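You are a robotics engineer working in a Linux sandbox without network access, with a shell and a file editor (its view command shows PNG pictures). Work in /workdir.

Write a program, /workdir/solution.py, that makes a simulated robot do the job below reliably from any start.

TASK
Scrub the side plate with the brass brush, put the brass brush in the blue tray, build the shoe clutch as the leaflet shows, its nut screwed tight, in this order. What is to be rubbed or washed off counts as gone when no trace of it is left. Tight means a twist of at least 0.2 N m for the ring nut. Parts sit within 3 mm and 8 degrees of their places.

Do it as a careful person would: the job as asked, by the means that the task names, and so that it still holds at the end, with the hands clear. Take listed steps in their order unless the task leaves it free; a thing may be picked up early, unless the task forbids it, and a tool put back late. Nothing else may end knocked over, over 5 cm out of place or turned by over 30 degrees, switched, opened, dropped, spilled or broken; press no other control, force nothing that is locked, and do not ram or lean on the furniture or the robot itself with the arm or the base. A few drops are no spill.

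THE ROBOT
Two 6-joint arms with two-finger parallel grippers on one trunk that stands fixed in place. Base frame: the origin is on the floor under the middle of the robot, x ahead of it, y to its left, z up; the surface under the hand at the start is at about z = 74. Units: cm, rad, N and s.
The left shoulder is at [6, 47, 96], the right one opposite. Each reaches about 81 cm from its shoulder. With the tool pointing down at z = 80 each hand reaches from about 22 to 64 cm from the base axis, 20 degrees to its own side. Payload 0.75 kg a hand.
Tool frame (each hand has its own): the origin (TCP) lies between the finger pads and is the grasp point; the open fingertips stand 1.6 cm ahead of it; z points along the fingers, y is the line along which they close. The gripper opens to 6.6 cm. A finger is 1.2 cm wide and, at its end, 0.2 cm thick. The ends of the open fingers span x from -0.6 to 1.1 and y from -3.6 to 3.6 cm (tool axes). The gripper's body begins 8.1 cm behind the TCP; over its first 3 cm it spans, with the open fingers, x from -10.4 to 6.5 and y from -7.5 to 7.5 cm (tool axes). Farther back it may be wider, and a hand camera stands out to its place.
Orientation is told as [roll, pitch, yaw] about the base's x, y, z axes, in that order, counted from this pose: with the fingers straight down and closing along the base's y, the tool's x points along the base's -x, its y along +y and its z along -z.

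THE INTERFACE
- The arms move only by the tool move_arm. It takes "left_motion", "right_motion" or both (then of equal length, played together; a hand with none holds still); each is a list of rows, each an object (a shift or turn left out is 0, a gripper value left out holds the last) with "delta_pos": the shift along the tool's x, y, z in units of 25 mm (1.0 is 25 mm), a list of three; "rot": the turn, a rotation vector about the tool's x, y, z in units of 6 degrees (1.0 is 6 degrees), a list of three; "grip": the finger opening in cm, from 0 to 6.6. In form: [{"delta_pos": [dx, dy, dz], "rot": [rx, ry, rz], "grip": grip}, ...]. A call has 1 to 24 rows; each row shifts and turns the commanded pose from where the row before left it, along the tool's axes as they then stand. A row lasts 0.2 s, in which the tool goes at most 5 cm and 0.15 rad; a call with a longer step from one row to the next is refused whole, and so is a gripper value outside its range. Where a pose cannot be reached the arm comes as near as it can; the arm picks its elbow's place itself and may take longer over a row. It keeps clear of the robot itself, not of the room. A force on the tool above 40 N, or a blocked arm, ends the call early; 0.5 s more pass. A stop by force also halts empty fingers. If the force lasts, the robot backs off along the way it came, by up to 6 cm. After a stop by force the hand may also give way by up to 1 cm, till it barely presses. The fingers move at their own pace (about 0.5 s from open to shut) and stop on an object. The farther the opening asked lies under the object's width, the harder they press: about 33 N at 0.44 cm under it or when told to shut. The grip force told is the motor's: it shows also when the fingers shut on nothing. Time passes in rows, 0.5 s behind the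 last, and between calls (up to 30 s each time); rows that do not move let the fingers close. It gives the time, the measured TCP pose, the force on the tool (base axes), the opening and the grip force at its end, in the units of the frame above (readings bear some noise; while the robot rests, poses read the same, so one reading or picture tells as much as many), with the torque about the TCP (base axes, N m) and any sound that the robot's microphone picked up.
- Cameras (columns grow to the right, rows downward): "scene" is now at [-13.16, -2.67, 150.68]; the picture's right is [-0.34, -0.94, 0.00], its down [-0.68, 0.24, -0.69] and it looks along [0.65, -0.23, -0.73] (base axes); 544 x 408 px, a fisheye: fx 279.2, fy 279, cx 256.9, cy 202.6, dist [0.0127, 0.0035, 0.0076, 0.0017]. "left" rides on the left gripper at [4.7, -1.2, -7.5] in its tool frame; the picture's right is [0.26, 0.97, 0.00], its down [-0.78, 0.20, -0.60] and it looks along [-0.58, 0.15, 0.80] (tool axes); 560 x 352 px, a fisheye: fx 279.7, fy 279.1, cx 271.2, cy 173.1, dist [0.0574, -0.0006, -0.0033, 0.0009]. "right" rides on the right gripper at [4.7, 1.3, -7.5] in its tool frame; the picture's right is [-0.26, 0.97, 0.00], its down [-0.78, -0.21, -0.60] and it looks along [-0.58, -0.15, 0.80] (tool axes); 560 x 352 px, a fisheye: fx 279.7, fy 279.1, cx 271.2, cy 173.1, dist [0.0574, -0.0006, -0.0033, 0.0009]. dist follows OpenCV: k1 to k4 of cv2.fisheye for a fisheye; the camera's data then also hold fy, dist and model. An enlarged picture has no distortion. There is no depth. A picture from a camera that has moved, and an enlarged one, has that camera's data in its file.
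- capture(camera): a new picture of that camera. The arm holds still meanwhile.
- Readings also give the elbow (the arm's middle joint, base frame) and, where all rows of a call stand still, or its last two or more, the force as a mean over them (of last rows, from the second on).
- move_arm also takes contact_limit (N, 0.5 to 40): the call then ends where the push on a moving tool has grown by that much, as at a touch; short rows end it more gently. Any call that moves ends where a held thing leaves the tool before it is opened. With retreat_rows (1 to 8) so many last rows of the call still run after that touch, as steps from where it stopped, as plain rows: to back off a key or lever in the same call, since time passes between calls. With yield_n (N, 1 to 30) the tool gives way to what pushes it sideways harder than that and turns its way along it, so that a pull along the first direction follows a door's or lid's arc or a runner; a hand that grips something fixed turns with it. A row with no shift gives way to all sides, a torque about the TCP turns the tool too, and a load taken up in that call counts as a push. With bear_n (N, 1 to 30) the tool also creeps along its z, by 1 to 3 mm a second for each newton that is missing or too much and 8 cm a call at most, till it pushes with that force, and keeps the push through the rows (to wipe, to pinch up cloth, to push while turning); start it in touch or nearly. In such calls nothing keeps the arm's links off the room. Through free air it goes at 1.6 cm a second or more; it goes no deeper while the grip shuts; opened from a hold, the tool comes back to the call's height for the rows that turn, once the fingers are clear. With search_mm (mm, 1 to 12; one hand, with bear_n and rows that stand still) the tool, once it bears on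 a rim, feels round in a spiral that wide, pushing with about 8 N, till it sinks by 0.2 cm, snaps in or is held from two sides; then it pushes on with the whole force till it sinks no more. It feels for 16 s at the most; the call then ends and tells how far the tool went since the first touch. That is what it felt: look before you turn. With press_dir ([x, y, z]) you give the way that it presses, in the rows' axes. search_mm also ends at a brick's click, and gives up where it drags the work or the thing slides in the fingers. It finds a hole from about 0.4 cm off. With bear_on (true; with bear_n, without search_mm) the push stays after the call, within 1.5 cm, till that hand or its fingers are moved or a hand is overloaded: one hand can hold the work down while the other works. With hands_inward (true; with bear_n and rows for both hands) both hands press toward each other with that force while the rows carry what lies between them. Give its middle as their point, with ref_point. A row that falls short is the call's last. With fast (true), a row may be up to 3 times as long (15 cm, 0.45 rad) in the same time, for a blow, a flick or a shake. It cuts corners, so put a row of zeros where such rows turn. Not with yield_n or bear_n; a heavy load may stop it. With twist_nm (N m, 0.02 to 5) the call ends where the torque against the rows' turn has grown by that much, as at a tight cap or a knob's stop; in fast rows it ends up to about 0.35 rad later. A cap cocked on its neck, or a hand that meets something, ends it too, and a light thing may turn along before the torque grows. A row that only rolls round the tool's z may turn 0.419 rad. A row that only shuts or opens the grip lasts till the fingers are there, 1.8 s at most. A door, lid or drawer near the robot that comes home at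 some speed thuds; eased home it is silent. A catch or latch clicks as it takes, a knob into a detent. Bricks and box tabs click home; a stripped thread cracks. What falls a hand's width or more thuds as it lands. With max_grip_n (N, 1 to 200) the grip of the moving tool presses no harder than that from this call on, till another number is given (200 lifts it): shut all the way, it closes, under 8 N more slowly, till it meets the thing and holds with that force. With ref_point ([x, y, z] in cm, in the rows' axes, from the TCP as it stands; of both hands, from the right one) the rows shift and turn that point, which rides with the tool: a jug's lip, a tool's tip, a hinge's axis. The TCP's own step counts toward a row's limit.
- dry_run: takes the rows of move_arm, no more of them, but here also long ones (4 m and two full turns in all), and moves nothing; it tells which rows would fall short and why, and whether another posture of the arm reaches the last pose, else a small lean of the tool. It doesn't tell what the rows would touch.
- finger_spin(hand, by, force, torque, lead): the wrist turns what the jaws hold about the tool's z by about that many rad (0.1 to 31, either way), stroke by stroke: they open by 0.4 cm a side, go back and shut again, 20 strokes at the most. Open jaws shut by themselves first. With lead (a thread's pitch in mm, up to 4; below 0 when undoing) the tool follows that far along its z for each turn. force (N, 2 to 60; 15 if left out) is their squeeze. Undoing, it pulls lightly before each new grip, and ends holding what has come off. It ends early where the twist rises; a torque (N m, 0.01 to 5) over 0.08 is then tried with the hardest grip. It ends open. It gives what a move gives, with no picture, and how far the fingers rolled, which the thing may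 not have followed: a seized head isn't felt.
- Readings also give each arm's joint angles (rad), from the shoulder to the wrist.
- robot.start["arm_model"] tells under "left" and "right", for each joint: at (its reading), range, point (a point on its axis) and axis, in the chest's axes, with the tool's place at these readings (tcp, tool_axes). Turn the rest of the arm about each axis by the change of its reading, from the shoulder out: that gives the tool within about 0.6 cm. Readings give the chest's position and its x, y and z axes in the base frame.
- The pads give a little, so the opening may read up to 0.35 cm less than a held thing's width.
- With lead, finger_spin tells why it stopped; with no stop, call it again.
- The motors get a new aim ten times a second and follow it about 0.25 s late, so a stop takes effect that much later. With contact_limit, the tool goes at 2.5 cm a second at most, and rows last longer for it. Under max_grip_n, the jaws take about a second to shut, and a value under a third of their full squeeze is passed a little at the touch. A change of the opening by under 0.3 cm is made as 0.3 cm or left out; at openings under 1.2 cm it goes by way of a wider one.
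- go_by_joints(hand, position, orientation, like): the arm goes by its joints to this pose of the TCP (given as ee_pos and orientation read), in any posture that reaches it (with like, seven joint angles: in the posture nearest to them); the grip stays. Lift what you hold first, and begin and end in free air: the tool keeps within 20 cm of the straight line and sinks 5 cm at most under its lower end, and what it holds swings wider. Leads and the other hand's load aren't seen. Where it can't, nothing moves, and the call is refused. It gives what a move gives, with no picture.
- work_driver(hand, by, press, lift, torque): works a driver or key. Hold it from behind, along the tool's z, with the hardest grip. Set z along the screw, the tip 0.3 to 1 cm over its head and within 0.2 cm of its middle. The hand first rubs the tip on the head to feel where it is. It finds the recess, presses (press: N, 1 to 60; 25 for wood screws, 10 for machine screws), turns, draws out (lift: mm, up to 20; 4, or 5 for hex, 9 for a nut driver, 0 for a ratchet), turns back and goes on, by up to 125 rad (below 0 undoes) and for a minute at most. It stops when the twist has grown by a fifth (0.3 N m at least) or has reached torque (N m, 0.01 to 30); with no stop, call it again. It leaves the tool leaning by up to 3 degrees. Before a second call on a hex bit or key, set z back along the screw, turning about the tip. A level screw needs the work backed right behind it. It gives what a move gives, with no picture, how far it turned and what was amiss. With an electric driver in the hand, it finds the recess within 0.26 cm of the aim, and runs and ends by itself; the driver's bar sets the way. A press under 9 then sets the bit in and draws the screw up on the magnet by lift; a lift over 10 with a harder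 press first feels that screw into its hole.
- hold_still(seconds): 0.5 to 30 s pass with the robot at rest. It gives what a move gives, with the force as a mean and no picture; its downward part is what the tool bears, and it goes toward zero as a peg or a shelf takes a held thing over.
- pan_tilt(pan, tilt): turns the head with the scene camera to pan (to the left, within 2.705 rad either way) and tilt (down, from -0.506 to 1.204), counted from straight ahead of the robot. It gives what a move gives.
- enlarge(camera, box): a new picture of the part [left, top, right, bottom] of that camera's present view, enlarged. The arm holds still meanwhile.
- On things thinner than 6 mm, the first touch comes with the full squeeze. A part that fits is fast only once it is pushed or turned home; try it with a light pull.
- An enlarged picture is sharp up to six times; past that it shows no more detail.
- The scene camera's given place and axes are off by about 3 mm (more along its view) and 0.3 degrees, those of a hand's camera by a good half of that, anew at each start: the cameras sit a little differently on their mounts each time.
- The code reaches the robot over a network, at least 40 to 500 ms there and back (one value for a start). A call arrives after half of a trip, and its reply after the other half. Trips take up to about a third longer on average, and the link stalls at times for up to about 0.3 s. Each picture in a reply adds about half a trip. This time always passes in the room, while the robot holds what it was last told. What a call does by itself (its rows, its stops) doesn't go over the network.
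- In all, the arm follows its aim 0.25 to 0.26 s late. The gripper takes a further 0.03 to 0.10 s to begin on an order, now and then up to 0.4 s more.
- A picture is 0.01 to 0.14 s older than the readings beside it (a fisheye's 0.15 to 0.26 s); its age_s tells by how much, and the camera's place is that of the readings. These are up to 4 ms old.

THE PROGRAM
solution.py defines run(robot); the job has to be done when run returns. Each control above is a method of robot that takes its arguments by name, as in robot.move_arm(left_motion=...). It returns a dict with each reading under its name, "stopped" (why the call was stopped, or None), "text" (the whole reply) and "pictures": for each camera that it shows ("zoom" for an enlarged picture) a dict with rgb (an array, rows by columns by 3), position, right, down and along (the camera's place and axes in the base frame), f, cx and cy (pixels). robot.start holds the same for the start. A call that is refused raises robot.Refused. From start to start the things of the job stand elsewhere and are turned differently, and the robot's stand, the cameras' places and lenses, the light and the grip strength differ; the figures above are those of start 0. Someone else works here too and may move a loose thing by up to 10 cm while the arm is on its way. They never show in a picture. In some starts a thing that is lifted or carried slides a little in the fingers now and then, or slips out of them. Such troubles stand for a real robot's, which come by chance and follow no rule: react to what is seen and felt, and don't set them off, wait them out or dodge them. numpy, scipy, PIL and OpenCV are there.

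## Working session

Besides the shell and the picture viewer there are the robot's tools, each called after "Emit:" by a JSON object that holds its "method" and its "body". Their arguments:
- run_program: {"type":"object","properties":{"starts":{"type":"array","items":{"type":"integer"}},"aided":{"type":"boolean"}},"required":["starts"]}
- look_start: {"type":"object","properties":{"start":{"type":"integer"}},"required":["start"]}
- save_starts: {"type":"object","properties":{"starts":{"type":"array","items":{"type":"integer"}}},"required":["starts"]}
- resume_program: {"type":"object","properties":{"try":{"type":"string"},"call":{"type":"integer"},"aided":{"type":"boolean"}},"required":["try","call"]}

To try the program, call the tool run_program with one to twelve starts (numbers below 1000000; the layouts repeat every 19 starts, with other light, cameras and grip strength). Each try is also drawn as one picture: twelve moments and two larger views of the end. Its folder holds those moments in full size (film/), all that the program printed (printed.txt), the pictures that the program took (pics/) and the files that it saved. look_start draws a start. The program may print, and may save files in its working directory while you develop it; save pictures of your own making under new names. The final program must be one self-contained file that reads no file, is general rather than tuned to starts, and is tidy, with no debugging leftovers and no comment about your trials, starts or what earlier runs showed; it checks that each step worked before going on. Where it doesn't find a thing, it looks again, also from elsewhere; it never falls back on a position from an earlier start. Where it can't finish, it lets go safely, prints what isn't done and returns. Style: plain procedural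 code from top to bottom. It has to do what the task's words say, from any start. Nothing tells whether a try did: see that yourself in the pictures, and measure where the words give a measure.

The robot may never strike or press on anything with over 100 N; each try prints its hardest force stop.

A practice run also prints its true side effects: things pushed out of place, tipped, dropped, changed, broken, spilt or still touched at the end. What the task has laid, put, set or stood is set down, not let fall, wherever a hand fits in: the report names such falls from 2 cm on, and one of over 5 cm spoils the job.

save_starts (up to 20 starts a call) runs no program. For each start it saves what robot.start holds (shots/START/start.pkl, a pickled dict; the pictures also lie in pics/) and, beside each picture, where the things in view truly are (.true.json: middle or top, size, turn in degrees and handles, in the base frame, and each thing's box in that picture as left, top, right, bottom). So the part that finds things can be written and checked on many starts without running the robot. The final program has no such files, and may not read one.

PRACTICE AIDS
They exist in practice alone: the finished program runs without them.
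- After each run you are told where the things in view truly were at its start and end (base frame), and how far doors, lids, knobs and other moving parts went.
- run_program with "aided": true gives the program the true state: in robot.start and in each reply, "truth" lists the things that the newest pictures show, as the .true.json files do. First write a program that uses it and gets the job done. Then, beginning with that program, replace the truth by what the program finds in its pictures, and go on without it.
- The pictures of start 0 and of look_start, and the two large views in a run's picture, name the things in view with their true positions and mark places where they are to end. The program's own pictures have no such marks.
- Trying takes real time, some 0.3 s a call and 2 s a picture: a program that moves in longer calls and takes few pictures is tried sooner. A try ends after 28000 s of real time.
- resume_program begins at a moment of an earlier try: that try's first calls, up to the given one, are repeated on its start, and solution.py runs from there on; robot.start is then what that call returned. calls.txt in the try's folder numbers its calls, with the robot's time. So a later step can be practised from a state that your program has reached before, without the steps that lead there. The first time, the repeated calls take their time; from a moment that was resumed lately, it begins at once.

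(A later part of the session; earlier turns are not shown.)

```bash
cd /workdir; cat src/g_hands.py
```

```text
# ---------------------------------------------------------------- looking, taking and putting down

CLEAR_ENOUGH = {"shoe": 0.55, "nut": 0.5, "plate": 0.45, "drum": 0.45, "holder": 0.36, "brush": 0.42, "tray": 0.35}


def hand_camera(hand):
    return seen_from(arms[hand]["lens"], tool_pose(hand) @ arms[hand]["mount"])


def behind_fingers(picture, hand):
    return dict(picture, mask=painted(picture, apply(tool_pose(hand), finger_points(arms[hand]["width"])), 4))


def behind_load(picture, hand):
    """The picture without what a held plate covers, which is too thin to stop a line of sight by its shape."""
    pieces = apply(pose_of("plate"), PLATE_PIECES) if arms[hand]["holds"] == "plate" else []
    return dict(picture, mask=picture["mask"] | painted(picture, pieces, 2))


def hand_picture(robot, hand, point, radius):
    return behind_fingers(zoom(robot, hand, hand_camera(hand), point, radius), hand)


def see_thing(picture, hand, name, reach):
    """Where a thing that lies within reach of its expected place appears in a hand's picture.

    From close by, too little of the brush shows to tell how it is turned, and so of the holder behind a held plate."""
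    (thing, pose), middle = world[name], middle_of(name)
    others = things_near(middle, thing["radius"], but=[name, "board", "surroundings"]) + [hand_as_thing(other(hand))]
    nearer = unit(picture["position"] - middle) * min(reach / 2, 1.2)
    slack, turns = (1.0, 0.1), [O, *(pose[:3, k] * rad(a) for k in range("hulls" in thing, 3) for a in (6, -6))]
    if reach < 1 and (thing is BRUSH or arms[hand]["holds"] == "plate"):
        slack, turns = (1.0, 0.002 if thing is BRUSH else 0.005), [O]
    best = fit(picture, thing, [shifted(pose, k * nearer) for k in ((-1, 0, 1) if reach > 1 else (0,))], reach, others, slack)
    if best[1] < 0.6 or "hulls" in thing:
        guesses = [shifted(turned_about(pose, middle, vector), k * nearer) for vector in turns for k in (-1, 0, 1)]
        again = fit(picture, thing, guesses, reach + 1.2, others, slack, 12 if "hulls" in thing else 6)
        best = max(best, again, key=lambda found: found[1] - 0.05 * abs(apply(found[0], thing["middle"]) - middle)[2])
    if best[1] < CLEAR_ENOUGH[thing["name"]] and reach >= 2 and "hulls" not in thing:
        again = fit(picture, thing, scattered(pose, middle, 0.08, 1.5), reach, others, slack, 10)
        best = again if again[1] > 0.6 else best
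    if best[1] < 0.6 and thing["name"] in ("shoe", "nut", "drum"):
        best = better_of(best, fit(picture, thing, scattered(best[0], middle, 0.08, 0.45), 0.5, others, slack, 12), 0.1)
    as_expected = norm(apply(best[0], thing["middle"]) - middle) < 0.8
    if best[1] < CLEAR_ENOUGH[thing["name"]] * (0.7 if as_expected and reach < 1 else 1):
        raise Failed(f"the {name} is not where it was seen")
    return best[0]


def see_load(picture, hand):
    """Find how the held thing lies in the hand; it may have slid, or swung about the pads."""
    check_load(hand)
    arm = arms[hand]
    thing, view = world[arm["holds"]][0], seen_from(picture, arm["mount"])
    slack = (0.3, 0.1, 0.3, 0.02, 0.25, 0.03) if thing is BRUSH else (0.4, 0.2, 0.4, 0.1, 0.25, 0.15)
    best = fit(view, thing, [arm["in_hand"]], 0.4, (), slack)
    if best[1] < 0.6:
        askew = [(0, 0)] + [(0, -10), (0, 10)] * (thing is not BRUSH) + [(-20, 0), (20, 0)] * (thing is SHOE)
        guesses = [turned_about(arm["in_hand"], TIP, rad([roll, swing, spin])) for swing in range(-36, 37, 9) for roll, spin in askew]
        best = better_of(best, fit(view, thing, guesses, 1.0, (), slack, 5))
    for spread in (0.3, 1, 1, 1.8, 1):
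        if best[1] < 0.7 and thing is not BRUSH:
            guesses = scattered(arm["in_hand"], TIP, spread * np.array([0.05, 0.2, 0.12]), spread * np.array([0.5, 0.1, 0.5]))
            best = better_of(best, fit(view, thing, guesses, 0.6, (), slack, 16))
    if best[1] < 0.35:
        raise Failed(f"the {arm['holds']} is not clear to see in the {hand} hand")
    arm["in_hand"] = best[0]
    carry_along(hand)


def look_at_load(robot, hand):
    name = arms[hand]["holds"]
    point = (middle_of(name) + apply(tool_pose(hand), TIP)) / 2
    see_load(hand_picture(robot, hand, point, world[name][0]["radius"] + 1.5), hand)


def look_at(robot, hand, fixture, reach=0.4):
    """Find where the hand truly is by a thing that stands still, and how its load lies in it. Gives the picture."""
    load = arms[hand]["holds"]
    picture = hand_picture(robot, hand, (middle_of(fixture) + middle_of(load or fixture)) / 2, 9)
    if load:
        see_load(picture, hand)
    seen = see_thing(behind_load(picture, hand), hand, fixture, reach)
    if fixture == "plate":
        seen = turned_about(seen, seen[:3, 3], (yaw_of(pose_of(fixture)) - yaw_of(seen)) * UP)
    correct_hand(hand, pose_of(fixture) @ inverse(seen) @ tool_pose(hand))
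    return seen_from(picture, tool_pose(hand) @ arms[hand]["mount"])


def viewpoint(hand, tool):
    """A pose drawn back till the hand and its load are well clear, and to the side if the load hides the holder."""
    arm, points = arms[hand], hand_points(hand)
    away, things = unit(0.35 * UP - (tool @ arm["mount"])[:3, 2]), things_near(tool[:3, 3], 25, but=[arm["holds"]])
    view, choices = behind_load(behind_fingers(hand_camera(hand), hand), hand), []
    for aside in itertools.product(range(-6, 7, 3), range(-6, 7, 3), [0]):
        poses = [shifted(tool, distance * away + aside) for distance in range(3, 13)]
        pose = next((pose for pose in poses if gap_to(things, apply(pose, points)).min() > 2), poses[-1])
        shown, at_most = (len(visible_edges(seen_from(camera, pose @ arm["mount"]), *world["holder"])) for camera in (view, arm["lens"]))
        choices.append((shown / max(at_most, 1) - 0.03 * norm(aside) + 5 * min(joint_room(hand, pose), 0), pose))
    return max(choices, key=lambda choice: choice[0])[1]


def go(robot, hand, tool, opening=None):
    move(robot, hand, straight(tool_pose(hand), tool), opening)


def load_to(hand, pose):
    """The tool pose that brings the load to a pose, if the arm can get there."""
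    tool = pose @ inverse(arms[hand]["in_hand"])
    if joint_room(hand, tool) < -0.1:
        raise Failed(f"the {arms[hand]['holds']} lies so in the hand that its place is out of reach")
    return tool


def feel_down(robot, hand, tool):
    """Aim ever lower than a pose till the soft arm shows a touch. Gives how high above the pose that is."""
    for depth in (0.45, 0.85, 1.25):
        follow(robot, hand, straight(tool_pose(hand), raised_by(tool, -depth), 0.6))
        touch = (tool_pose(hand) - tool)[2, 3]
        if touch + depth > 0.3:
            break
    return touch


def check_lie(robot, hand, name):
    """From the head, a shoe looks much the same either way up, and how high a part lies on the holder is unsure."""
    (thing, expected), middle, by_holder = world[name], middle_of(name), False
    with contextlib.suppress(Failed):
        by_holder = is_by_holder(thing, expected) and bool(look_at(robot, hand, "holder", 2.5))
    picture = hand_picture(robot, hand, middle, thing["radius"] + 4)
    others = things_near(middle, 5, but=[name, "board", "surroundings"])
    if by_holder:
        slides = np.arange(-4, 4.1, 0.4)[:, None] * unit(middle - head["lens"]["position"])
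        seen = fit(picture, thing, [shifted(expected, slide) for slide in slides], 0.8, others, keep=8)[0]
    else:
        seen = see_thing(picture, hand, name, 2.5)
    point = apply(seen, thing["middle"])
    same, mirrored = (fit(picture, thing, scattered(pose, point, 0.05, 0.25), 0.4, others, keep=8)
                      for pose in (seen, seen @ SHOE_MIRROR if thing is SHOE else seen))
    seen, quality = better_of(same, mirrored, 0.07)
    if quality > 0.62 and (seen is mirrored[0] or by_holder and abs(point - middle)[2] > 0.8):
        world[name] = (thing, seen if by_holder else posed_at(thing, middle, seen[:3, :3]))
        raise Failed(f"the {name} lies otherwise than it seemed from the head")


def reach_for(robot, hand, name, grasp):
    """Bring the open fingers to a grasp by sight. Gives the tool's pose for that grasp."""
    arm, thing = arms[hand], world[name][0]

    def look(reach):
        point = (middle_of(name) + apply(pose_of(name) @ grasp["pose"], TIP)) / 2
        seen = see_thing(hand_picture(robot, hand, point, thing["radius"] + reach + 1), hand, name, reach)
        if hand_with(name):
            correct_hand(hand, pose_of(name) @ inverse(seen) @ tool_pose(hand))
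        else:
            too_high = apply(seen, thing["middle"])[2] - middle_of(name)[2]
            if abs(too_high - arm["offset"][2]) > 2.2:
                raise Failed(f"the {name} is not where it was seen")
            world[name] = (thing, raised_by(seen, -too_high))
            correct_hand(hand, raised_by(tool_pose(hand), -too_high))
        return pose_of(name) @ grasp["pose"]

    arm["tried"].append(pose_of(name) @ grasp["pose"])
    travel(robot, hand, backed_off(pose_of(name) @ grasp["pose"], STAND_OFF), opening_for(grasp["width"]))
    if not hand_with(name) and (thing is SHOE or thing is NUT and is_by_holder(*world[name])):
        check_lie(robot, hand, name)
    go(robot, hand, backed_off(look(2.5), 2.2))
    tool = look(0.7)
    for _ in range(3):
        follow(robot, hand, straight(tool_pose(hand), tool))
        tool = look(0.5)
        beside, above = norm((tool_pose(hand) - tool)[:2, 3]), (tool_pose(hand) - tool)[2, 3]
        if beside < 0.3 and -0.25 < above < (0.05 if thing is PLATE else 0.1):
            break
    if np.hypot(beside, above) > 0.9 or thing is PLATE and above > 0.35:
        raise Failed(f"the fingers do not get around the {name}")
    return tool


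def close_on(robot, hand, name, grasp):
    """Bring the fingers around a thing and shut them on it."""
    arm, tool = arms[hand], reach_for(robot, hand, name, grasp)
    in_hand, expected = inverse(tool_pose(hand)) @ pose_of(name), inverse(grasp["pose"])
    slide = (in_hand - expected)[:3, 3] * [1, 0, 1]
    if grasp["dip"]:
        follow(robot, hand, straight(tool_pose(hand), shifted(tool, -grasp["dip"] * pose_of(name)[:3, 2]), 0.3))
    set_grip(robot, hand, 0)
    if not -0.7 < arm["width"] - grasp["width"] < 0.4:
        raise Failed(f"the fingers shut to {arm['width']:.1f} cm on the {name}")
    arm.update(holds=name, taken_at=tool, in_hand=shifted(inverse(grasp["held"]), slide))


def is_on_shaft(name):
    beside, above = norm((middle_of(name) - middle_of("holder"))[:2]), (pose_of(name) - pose_of("holder"))[2, 3]
    return beside < 1.0 and above < SHAFT_TOP + 0.3


def drag_nearer(robot, hand):
    """Slide the drum along what it stands on, past the other things, till the shoulder can raise it."""
    start, tool, points = pose_of("drum")[:3, 3], tool_pose(hand), hand_points(hand)
    things, heading, ways = things_near(O, np.inf, but=["drum"]), bearing(hand, start), []
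    for distance, angle in itertools.product(range(2, 17, 2), range(-75, 76, 15)):
        spot = start - polar(distance, np.degrees(heading) + angle)
        end = shifted(turned_about(tool, start, (bearing(hand, spot) - heading) * UP), spot - start)
        x, y, z = apply(inverse(pose_of("board")), spot)
        if (x > -17 if z < -0.6 else abs(x) < 13 and abs(y) < 23) and joint_room(hand, end) > 0:
            path = straight(tool, end)
            gap = gap_to(things, placed(np.array(path), points) + 0.9 * UP).min()
            ways.append((3 * min(gap, 0.8) - 0.3 * max(strain(hand, end) + 2, 0) - 0.02 * distance, path))
    if ways:
        follow(robot, hand, max(ways, key=lambda way: way[0])[1])
    if strain(hand, tool_pose(hand)) > 3:
        raise Failed(f"the drum stands too far out for the {hand} arm to raise it")


def lift_clear(robot, hand):
    """Lift the load straight up, and off the pins or the shaft if it is on them."""
    if arms[hand]["holds"] == "drum" and not bears_drum(hand) and strain(hand, tool_pose(hand)) > 0:
        drag_nearer(robot, hand)
    thing, pose = world[arms[hand]["holds"]]
    rise, tool = 4.0 if thing is DRUM else 2.5, tool_pose(hand)
    if thing is not BRUSH and is_by_holder(thing, pose):
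        top = pose_of("holder")[2, 3] + (PIN_TOP if thing is SHOE else SHAFT_TOP)
        rise = max(1.0, top + rise / 2 - apply(pose, thing["skin"])[:, 2].min())
    move(robot, hand, [raised_by(tool, height) for height in (0.2, 0.5, *np.linspace(0.9, rise, int(rise / 0.8) + 1))])


def take(robot, hand, name, grasp):
    """Grasp a thing and lift it; the drum is too heavy to be drawn off the shaft again."""
    park(robot, other(hand))
    close_on(robot, hand, name, grasp)
    if not (name == "drum" and is_on_shaft(name)):
        lift_clear(robot, hand)
        look_at_load(robot, hand)


def let_go(robot, hand, play=1.4):
    """Open the fingers by so much and draw them back."""
    arm = arms[hand]
    arm["holds"] = None
    set_grip(robot, hand, arm["width"] + play)
    away = [raised_by(backed_off(tool_pose(hand), back), 0.5) for back in (3.5, 2.0, 0.5)]
    follow(robot, hand, straight(tool_pose(hand), next((pose for pose in away if joint_room(hand, pose) > -0.1), away[-1])))


def put_down(robot, hand, pose):
    """Set the load down in a pose, aiming lower till the soft arm shows that it rests."""
    arm = arms[hand]
    travel(robot, hand, raised_by(pose, 2.5) @ inverse(arm["in_hand"]))
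    with contextlib.suppress(Failed):
        look_at_load(robot, hand)
    go(robot, hand, raised_by(pose, 1.2) @ inverse(arm["in_hand"]))
    for depth in (0.5, 1.1):
        aim = raised_by(pose, -depth) @ inverse(arm["in_hand"])
        if not follow(robot, hand, straight(tool_pose(hand), aim, 0.5)) or (tool_pose(hand) - aim)[2, 3] > 0.25:
            break
    check_load(hand)
    world[arm["holds"]] = (world[arm["holds"]][0], pose)
    let_go(robot, hand)


def set_aside(robot, hand):
    """Put the load upright on a free spot, or else back where it was taken."""
    arm, name = arms[hand], arms[hand]["holds"]
    spots, grasp = free_spots(name), grasp_table([[(inverse(arm["in_hand"]), arm["width"], 0.0)]])
    way = 0.01 * norm(spots[:, :3, 3] - (pose_of(name)[:3, 3] + apply(pose_of("board"), [-8, 0, 0])) / 2, axis=1)
    if bears_drum(hand) and strain(hand, tool_pose(hand)) > 0:
        shoulder = joints_for(hand, as_read(hand, raised_by(spots, 2.5) @ grasp["pose"][0]))[:, 1]
        way += 10 * np.maximum(joints_for(hand, arm["read"])[1] - shoulder, 0)
    best = np.argsort(way - reach_ease(hand, name, spots @ grasp["pose"][0], 3.0))[:60]
    merit, spot = max((grasp_ease(hand, name, spots[s], grasp)[0] - way[s], s) for s in best)
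    back = brought_to_rest(world[name][0], arm["taken_at"] @ arm["in_hand"], -UP, things_near(O, np.inf, but=[name]))
    put_down(robot, hand, spots[spot] if merit > -0.5 else back)


def free_hand(robot, hand):
    """After a trouble, set down what a hand still holds, or else open it and draw it back."""
    arm = arms[hand]
    for _ in range(3):
        stands = arm["holds"] == "drum" and (is_on_shaft("drum") or (tool_pose(hand) - arm["taken_at"])[2, 3] < 0.8 and not bears_drum(hand))
        if arm["holds"] and not has_lost_load(hand) and not stands:
            with contextlib.suppress(Failed):
                lift_clear(robot, hand)
                return set_aside(robot, hand)
    if arm["holds"] or not is_parked(hand):
        let_go(robot, hand, 0.8)


def hand_over(robot, name, giver, give, pose, take_grasp):
    """Pass a thing from hand to hand in the air. Gives the hand that has it."""
    take(robot, giver, name, give)
    travel(robot, giver, load_to(giver, pose))
    look_at_load(robot, giver)
    taker = other(giver)
    own_error = {key: arms[taker][key] for key in ("offset", "twist")}
    close_on(robot, taker, name, take_grasp)
    let_go(robot, giver)
    park(robot, giver)
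    arms[taker].update(own_error)
    look_at_load(robot, taker)
    return taker


def aim_camera(robot, hand, point, pitch, distance):
    """Bring an empty hand to where its camera looks at a point from that far."""
    tool = frame(axes=tool_axes(bearing(hand, point), pitch))
    camera = tool @ arms[hand]["mount"]
    tool = shifted(tool, point - distance * camera[:3, 2] - camera[:3, 3])
    travel(robot, hand, raised(hand, tool, max(90, tool[2, 3] + 0.1)), OPEN)


def look_from_hand(robot, hand, point):
    """Look over the bench from above with a hand's camera, for what the head cannot see."""
    park(robot, other(hand))
    aim_camera(robot, hand, point, rad(5), 36)
    view = (lambda place, radius: hand_picture(robot, hand, place, radius)), []
    overview = view[0](point, 40)
    with contextlib.suppress(Failed):
        correct_hand(hand, pose_of("holder") @ inverse(see_thing(overview, hand, "holder", 3.5)) @ tool_pose(hand))
        overview = seen_from(overview, tool_pose(hand) @ arms[hand]["mount"])
    return view, overview


def search_for(robot, name):
    """If the survey has missed a thing, look again: on the holder, where it was last, and from the hands."""
    if not missing([name]):
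        return
    view = head_view(robot)
    find_on_holder(view, name)
    centres = [middle_of("holder") + UP] + ([apply(last_seen[name], LOOSE[name]["middle"])] if name in last_seen else [])
    for centre in centres:
        if missing([name]) and name != "brush":
            centre[2] = BOARD_Z + (5 if norm((centre - middle_of("holder"))[:2]) < 5 else 1)
            find_at(view, [name], [centre] + [centre + polar(3.5, a) for a in range(0, 360, 60)])
    for (x, y), hand in itertools.product(((9, 0), (9, 20), (-8, 12)), HANDS):
        if missing([name]):
            side = np.sign(SHOULDERS[hand][1])
            find_loose(*look_from_hand(robot, hand, apply(pose_of("board"), [x, side * y, 1])))
    if missing([name]):
        last_seen.pop(name, None)
        raise Failed(f"the {name} is nowhere to be seen")


def fetch(robot, name, goals, grasps, rise, hands=HANDS):
    """Get a thing into a hand that can bring it to one of the goals. Gives that hand and goal."""
    for _ in range(4):
        merit, hand, grasp, pose, is_goal = plan_move(name, goals, grasps, rise, hands)
        if merit < -0.1 and world[name][0]["name"] in GRASPS_FOR_PASSING:
            other_merit, moves, goal = plan_hand_over(name, goals, grasps, rise, hands)
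            if other_merit > max(merit, -0.7):
                hand = hand_over(robot, name, *moves)
                if goal is not None:
                    return hand, goal
                set_aside(robot, hand)
                continue
        if merit < -1:
            raise Failed(f"no hand can take the {name} where it is to go")
        take(robot, hand, name, grasp)
        if is_goal:
            arms[hand]["tried"].append(pose @ grasp["pose"])
            return hand, pose
        put_down(robot, hand, pose)
    raise Failed(f"the {name} was set down and taken again to no avail")
```

```bash
cd /workdir; cat src/a_base.py src/b_shapes.py
```

```text
"""Scrub the side plate, put the brush in its tray and build the shoe clutch.

Parts are found by fitting the edges of their shapes to enlarged pictures. The hand cameras also
tell where the soft arms truly are, so every grasp and every fit is steered by sight.
Lengths are in cm; poses are 4 x 4 matrices in the base frame unless their name says otherwise.
"""
import contextlib
import itertools

import cv2
import numpy as np
from scipy.spatial.transform import Rotation

TABLE_Z = 74.0
BOARD_Z = TABLE_Z + 1.2
HANDS = ("left", "right")
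UP = np.array([0.0, 0.0, 1.0])
TOOL_DOWN = np.diag([-1.0, 1.0, -1.0])
rad = np.radians
norm = np.linalg.norm
chance = np.random.default_rng(0)


class Failed(Exception):
    """A step did not work; the message tells what was seen or felt."""


# ---------------------------------------------------------------- geometry

def turn(vector):
    return cv2.Rodrigues(np.asarray(vector, float))[0]


def turn_vector(matrix):
    return Rotation.from_matrix(matrix[:3, :3]).as_rotvec()


def rot_x(angle):
    return turn([angle, 0, 0])


def rot_y(angle):
    return turn([0, angle, 0])


def rot_z(angle):
    return turn([0, 0, angle])


def frame(position=(0, 0, 0), axes=np.eye(3)):
    pose = np.eye(4)
    pose[:3, :3], pose[:3, 3] = axes, position
    return pose


def inverse(pose):
    return frame(-pose[:3, :3].T @ pose[:3, 3], pose[:3, :3].T)


def apply(pose, points):
    return np.asarray(points, float) @ pose[:3, :3].T + pose[:3, 3]


def shifted(pose, shift):
    return frame(pose[:3, 3] + shift, pose[:3, :3])


def raised_by(poses, height):
    return frame(height * UP) @ poses


def backed_off(tools, distance):
    return tools @ frame(-distance * UP)


def turned_about(pose, point, vector):
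    rotation = turn(vector)
    return frame(point + rotation @ (pose[:3, 3] - point), rotation @ pose[:3, :3])


def yaw_of(pose):
    return np.arctan2(pose[1, 0], pose[0, 0])


def lean_of(pose):
    return np.arccos(np.clip(pose[2, 2], -1, 1))


def wrap(angle, period=2 * np.pi):
    return (angle + period / 2) % period - period / 2


def unit(vector):
    return vector / max(norm(vector), 1e-9)


def polar(radius, degrees, z=0.0):
    return np.array([radius * np.cos(rad(degrees)), radius * np.sin(rad(degrees)), z])


def turn_between(a, b):
    """The shortest rotation vector that takes the unit vector a to b."""
    axis = np.cross(a, b)
    return unit(axis) * np.arctan2(norm(axis), a @ b)


# ---------------------------------------------------------------- the shapes of the things
# An edge is a table of points with their tangents. A solid is an upright ring sector
# (x, y, inner radius, outer radius, first angle, last angle, bottom, top) or a box (low, high).

def arc(centre, radius, first=0, last=360, step=0.2):
    count = max(10, int(radius * rad(last - first) / step))
    a = rad(first + (last - first) * (np.arange(count) + 0.5) / count)
    ring = np.c_[np.cos(a), np.sin(a), 0 * a]
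    return np.c_[np.asarray(centre) + radius * ring, np.cross(UP, ring)]


def line(start, end, step=0.2):
    start, end = np.asarray(start, float), np.asarray(end, float)
    count = max(2, int(norm(end - start) / step))
    along = (np.arange(count)[:, None] + 0.5) / count
    return np.c_[start + along * (end - start), np.tile(unit(end - start), (count, 1))]


def rectangle(x0, x1, y0, y1, z, step=0.4):
    corners = [(x0, y0, z), (x1, y0, z), (x1, y1, z), (x0, y1, z)]
    return np.vstack([line(corners[i - 1], corners[i], step) for i in range(4)])


def rod(centre, radius, bottom, top):
    return (centre[0], centre[1], 0.0, radius, -180, 180, bottom, top)


def shape(name, edges, middle, radius, rings=(), boxes=(), rods=(), period=None):
    """rods are solids whose outlines count as edges; period is the turn that looks the same."""
    rings, skin = list(rings) + list(rods), [np.zeros((0, 6))]
    for x, y, inner, outer, first, last, bottom, top in rings:
        skin += [arc((x, y, z), r, first, last, 0.8) for r in (inner, outer) if r
                 for z in np.linspace(bottom, top, 2 + (top - bottom > 1))]
    skin = [np.vstack(skin)[:, :3]] + [list(itertools.product(*zip(*box))) for box in boxes]
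    return dict(name=name, edges=np.vstack(edges), middle=np.array(middle, float), radius=radius, rings=rings,
                boxes=list(boxes), rods=list(rods), period=period, skin=np.vstack(skin))


PIN_CIRCLE, PIN_TOP, DISC_TOP, SHAFT_TOP = 3.5, 5.6, 3.3, 9.8
SHOE_HEIGHT, NUT_HEIGHT, DRUM_HEIGHT = 1.5, 1.2, 4.8
O = np.zeros(3)


def holder_shape():
    edges = [rectangle(-6.94, 6.94, -6.94, 6.94, 1.34, 0.7), arc(DISC_TOP * UP, 4.89, step=0.3),
             arc(3.0 * UP, 4.89, step=0.6), arc(3.4 * UP, 1.29), arc(8.04 * UP, 0.84),
             arc(SHAFT_TOP * UP, 0.5)]
    rods = [rod(O, 0.843, 3.4, 8.0), rod(O, 0.585, 8.2, 9.7)]
    for place in (0, 120, 240):
        for angle, radius, top, tip, bevel in ((0, 0.393, PIN_TOP, 0.267, 0.2), (72, 0.288, 4.6, 0.192, 0.15)):
            foot = polar(PIN_CIRCLE, place + angle)
            edges += [arc(foot + top * UP, tip), arc(foot + DISC_TOP * UP, radius)]
            rods.append(rod(foot, radius, DISC_TOP, top - bevel))
    return shape("holder", edges, (0, 0, 4), 8.0, [rod(O, 4.89, 3.0, DISC_TOP), rod(O, 1.8, 1.4, 3.0)],
                 [((-6.94, -6.94, -1), (6.94, 6.94, 1.34))], rods)


def shoe_shape():
    top, inner, outer = SHOE_HEIGHT, 2.443, 4.602
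    edges = [arc(1.4 * UP, 4.895, 8, 88), arc(0.1 * UP, 4.895, 8, 88, 0.4), arc(O, outer, -15, 8, 0.4)]
    for z in (0, top):
        edges += [arc(z * UP, inner, -15, 90, 0.15), arc(polar(PIN_CIRCLE, 0, z), 0.424, step=0.13),
                  arc(polar(PIN_CIRCLE, 72, z), 0.345, step=0.13)]
        edges += [line(polar(inner, a, z), polar(outer, a, z), 0.15) for a in (-15.08, 90)]
    edges += [arc(top * UP, outer, -15, 90)]
    edges += [line(polar(r, a), polar(r, a, top), 0.15) for r in (inner, outer) for a in (-15.08, 90)]
    return shape("shoe", edges, polar(3.3, 38, top / 2), 3.8,
                 [(0, 0, inner, outer, -15.08, 90, 0, top), (0, 0, 4.5, 4.895, 8, 88, 0.1, 1.4)])


def plate_shape():
    edges = [arc(0.2 * UP, 4.8, step=0.25), arc(O, 4.8, step=0.5), arc(0.2 * UP, 1.87, step=0.15), arc(O, 1.87, step=0.3)]
    edges += [arc(polar(PIN_CIRCLE, a, 0.2), 0.43, step=0.1) for a in (0, 120, 240)]
    rings = [(0, 0, inner, outer, -180, 180, 0, 0.2) for inner, outer in ((1.87, 3.8), (3.2, 4.8))]
    return shape("plate", edges, (0, 0, 0.1), 5.0, rings, period=rad(120))


def drum_shape():
    edges = [arc(2.69 * UP, 5.4, step=0.3), arc(O, 5.4, step=0.3), arc(DRUM_HEIGHT * UP, 0.864, step=0.1)]
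    return shape("drum", edges, (0, 0, 2.8), 6.0, rods=[rod(O, 5.4, 0, 2.69), rod(O, 2.0, 2.69, DRUM_HEIGHT)], period=0)


def nut_shape():
    edges = [arc(z * UP, r, step=0.1) for z in (0, NUT_HEIGHT) for r in (1.405, 0.631)]
    return shape("nut", edges, (0, 0, NUT_HEIGHT / 2), 1.9, rods=[rod(O, 1.405, 0, NUT_HEIGHT)], period=0)


def brush_shape():
    """Its hulls are the corners of its orange pieces."""
    outline = [(-8.5, 0.31), (-7, 0.68), (-4, 0.8), (-0.5, 0.6), (1.5, 0.49), (4.2, 0.62), (8.5, 0.64)]
    edges, boxes = [], [((-7.3, -0.71, 2.0), (-0.68, 0.71, 3.02)), ((4.6, -0.5, 0), (8.1, 0.5, 1.33))]
    hulls = [list(itertools.product((-7.35, -0.62), (-0.72, 0.72), (2.0, 3.04)))]
    for (x0, w0), (x1, w1) in zip(outline, outline[1:]):
        boxes.append(((x0, -min(w0, w1), 1.33), (x1, min(w0, w1), 2.03)))
        hulls.append([(x, side * w, z) for x, w in ((x0, w0), (x1, w1)) for side in (-1, 1) for z in (1.33, 2.03)])
        for side, z in itertools.product((-1, 1), (1.33,) if -8 < x0 < -1 else (1.33, 2.03)):
            edges.append(line((x0, side * w0, z), (x1, side * w1, z), 0.2))
    for x, width, bottom, top in ((-8.5, 0.31, 1.33, 2.03), (8.5, 0.64, 1.33, 2.03), (-7.35, 0.71, 2.2, 2.9), (-0.63, 0.71, 2.2, 2.9)):
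        edges += [line((x, side * width, bottom), (x, side * width, top), 0.12) for side in (-1, 1)]
        edges += [line((x, -width, z), (x, width, z), 0.12) for z in ((bottom, top) if top < 2.5 else (3.04,))]
    edges += [line((-7.1, y, 3.02), (-0.9, y, 3.02), 0.3) for y in (-0.71, 0.71)]
    return dict(shape("brush", edges, (0, 0, 1.9), 9.0, boxes=boxes), hulls=np.array(hulls))


def tray_shape():
    edges = [rectangle(-10.2, 10.2, -3.35, 3.35, z) for z in (0.1, 1.75)] + [rectangle(-9.95, 9.95, -3.1, 3.1, 0.45)]
    boxes = [((-10.2, -3.35, 0), (10.2, 3.35, 0.4))]
    boxes += [((x, -3.35, 0), (x + 0.25, 3.35, 1.75)) for x in (-10.2, 9.95)]
    boxes += [((-10.2, y, 0), (10.2, y + 0.25, 1.75)) for y in (-3.35, 3.1)]
    hulls = np.array([list(itertools.product((-10.2, 10.2), (-3.35, 3.35), (0, 1.75)))])
    return dict(shape("tray", edges, (0, 0, 0.9), 11.0, boxes=boxes, period=np.pi), hulls=hulls)


def board_shape():
    """The board with its brush rest and the plate's posts, on the table."""
    posts = [rod(PLATE_STAND + polar(PIN_CIRCLE, a), 0.7, -1, PLATE_STAND[2]) for a in (-90, 30, 150)]
    boxes = [((-16, -26, -9), (16, 26, 0)), ((-22.5, -70, -9), (60, 70, -1.2)), ((-12.35, 1.55, 0), (-8.45, 3.45, 1.33))]
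    return shape("board", [rectangle(-16, 16, -26, 26, 0, 1.0)], O, 99.0, posts, boxes)


def surroundings_shape(board):
    """Where the leaflet stands behind the board, the basket to its left and the robot's trunk before it."""
    boxes = [((19.5, -70, -2), (60, 70, 27)), ((3, 27.5, -2), (60, 70, 12)), ((-60, -70, -2), (17 - board[0, 3], 70, 87 - BOARD_Z))]
    return shape("surroundings", [line(O, UP)], O, 99.0, boxes=boxes)


def finger_shape(opening):
    """The outlines of the finger ends as the hand camera sees them, in the tool's frame."""
    edges = []
    for side in (-1, 1):
        ends = [(-0.205, 0.02, 1.66), (0.757, 0.02, 1.66), (-1.5, 0.37, -2), (0.757, 0.29, 1.66), (1.51, 1.82, -2)]
        a, b, c, d, e = (np.array(ends) + [0, opening / 2, 0]) * [1, side, 1]
        edges += [line(a, b, 0.06)[1:-1], line(a, c, 0.15)[1:], line(d, e, 0.15)[1:]]
    return shape("fingers", edges, UP, 5.0)


def hand_shape(opening):
    """A gripper as an obstacle, in its tool's frame."""
    half = opening / 2
    spans = [(-0.7, 1.1, half + 0.9, 0, 1.66), (-1.8, 1.7, half + 2.1, -3, 0), (-3, 2.5, half + 2.9, -6.3, -3),
             (-3.2, 3, 6.3, -8.1, -6.3), (-3, 3, 7.5, -11, -8.1), (-10.4, 6.5, 2.6, -13, -6.9), (-3.5, 3.5, 4, -22, -11)]
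    return shape("hand", [line(O, UP)], -8 * UP, 16.0, boxes=[((x0, -y, z0), (x1, y, z1)) for x0, x1, y, z0, z1 in spans])


HOLES = {"shoe": [polar(PIN_CIRCLE, 0), polar(PIN_CIRCLE, 72)], "plate": [polar(PIN_CIRCLE, a) for a in (0, 120, 240)],
         "drum": [O], "nut": [O]}
PLATE_STAND = np.array([-9.8, 14.6, 1.4])
HOLDER, SHOE, PLATE, DRUM, NUT = holder_shape(), shoe_shape(), plate_shape(), drum_shape(), nut_shape()
BRUSH, TRAY, BOARD = brush_shape(), tray_shape(), board_shape()
PLATE_PIECES = np.array([[polar(r, a + b, 0.2) for r in (1.87, 4.8) for b in (0, 15)] for a in range(0, 360, 15)])


def clearance(thing, points):
    """The distance of points (in the thing's own frame) from its surface; below zero inside."""
    x, y, z = points[..., 0], points[..., 1], points[..., 2]
    nearest = np.full(x.shape, np.inf)
    for cx, cy, inner, outer, first, last, bottom, top in thing["rings"]:
        r = np.hypot(x - cx, y - cy)
        gap = np.maximum(r - outer, np.maximum(bottom - z, z - top))
        if inner:
            gap = np.maximum(gap, inner - r)
        if last - first < 360:
            beyond = np.abs(wrap(np.arctan2(y - cy, x - cx) - rad(first + last) / 2)) - rad(last - first) / 2
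            gap = np.maximum(gap, r * np.sin(np.minimum(beyond, np.pi / 2)))
        nearest = np.minimum(nearest, gap)
    for low, high in thing["boxes"]:
        nearest = np.minimum(nearest, np.maximum(low - points, points - high).max(-1))
    return nearest
```

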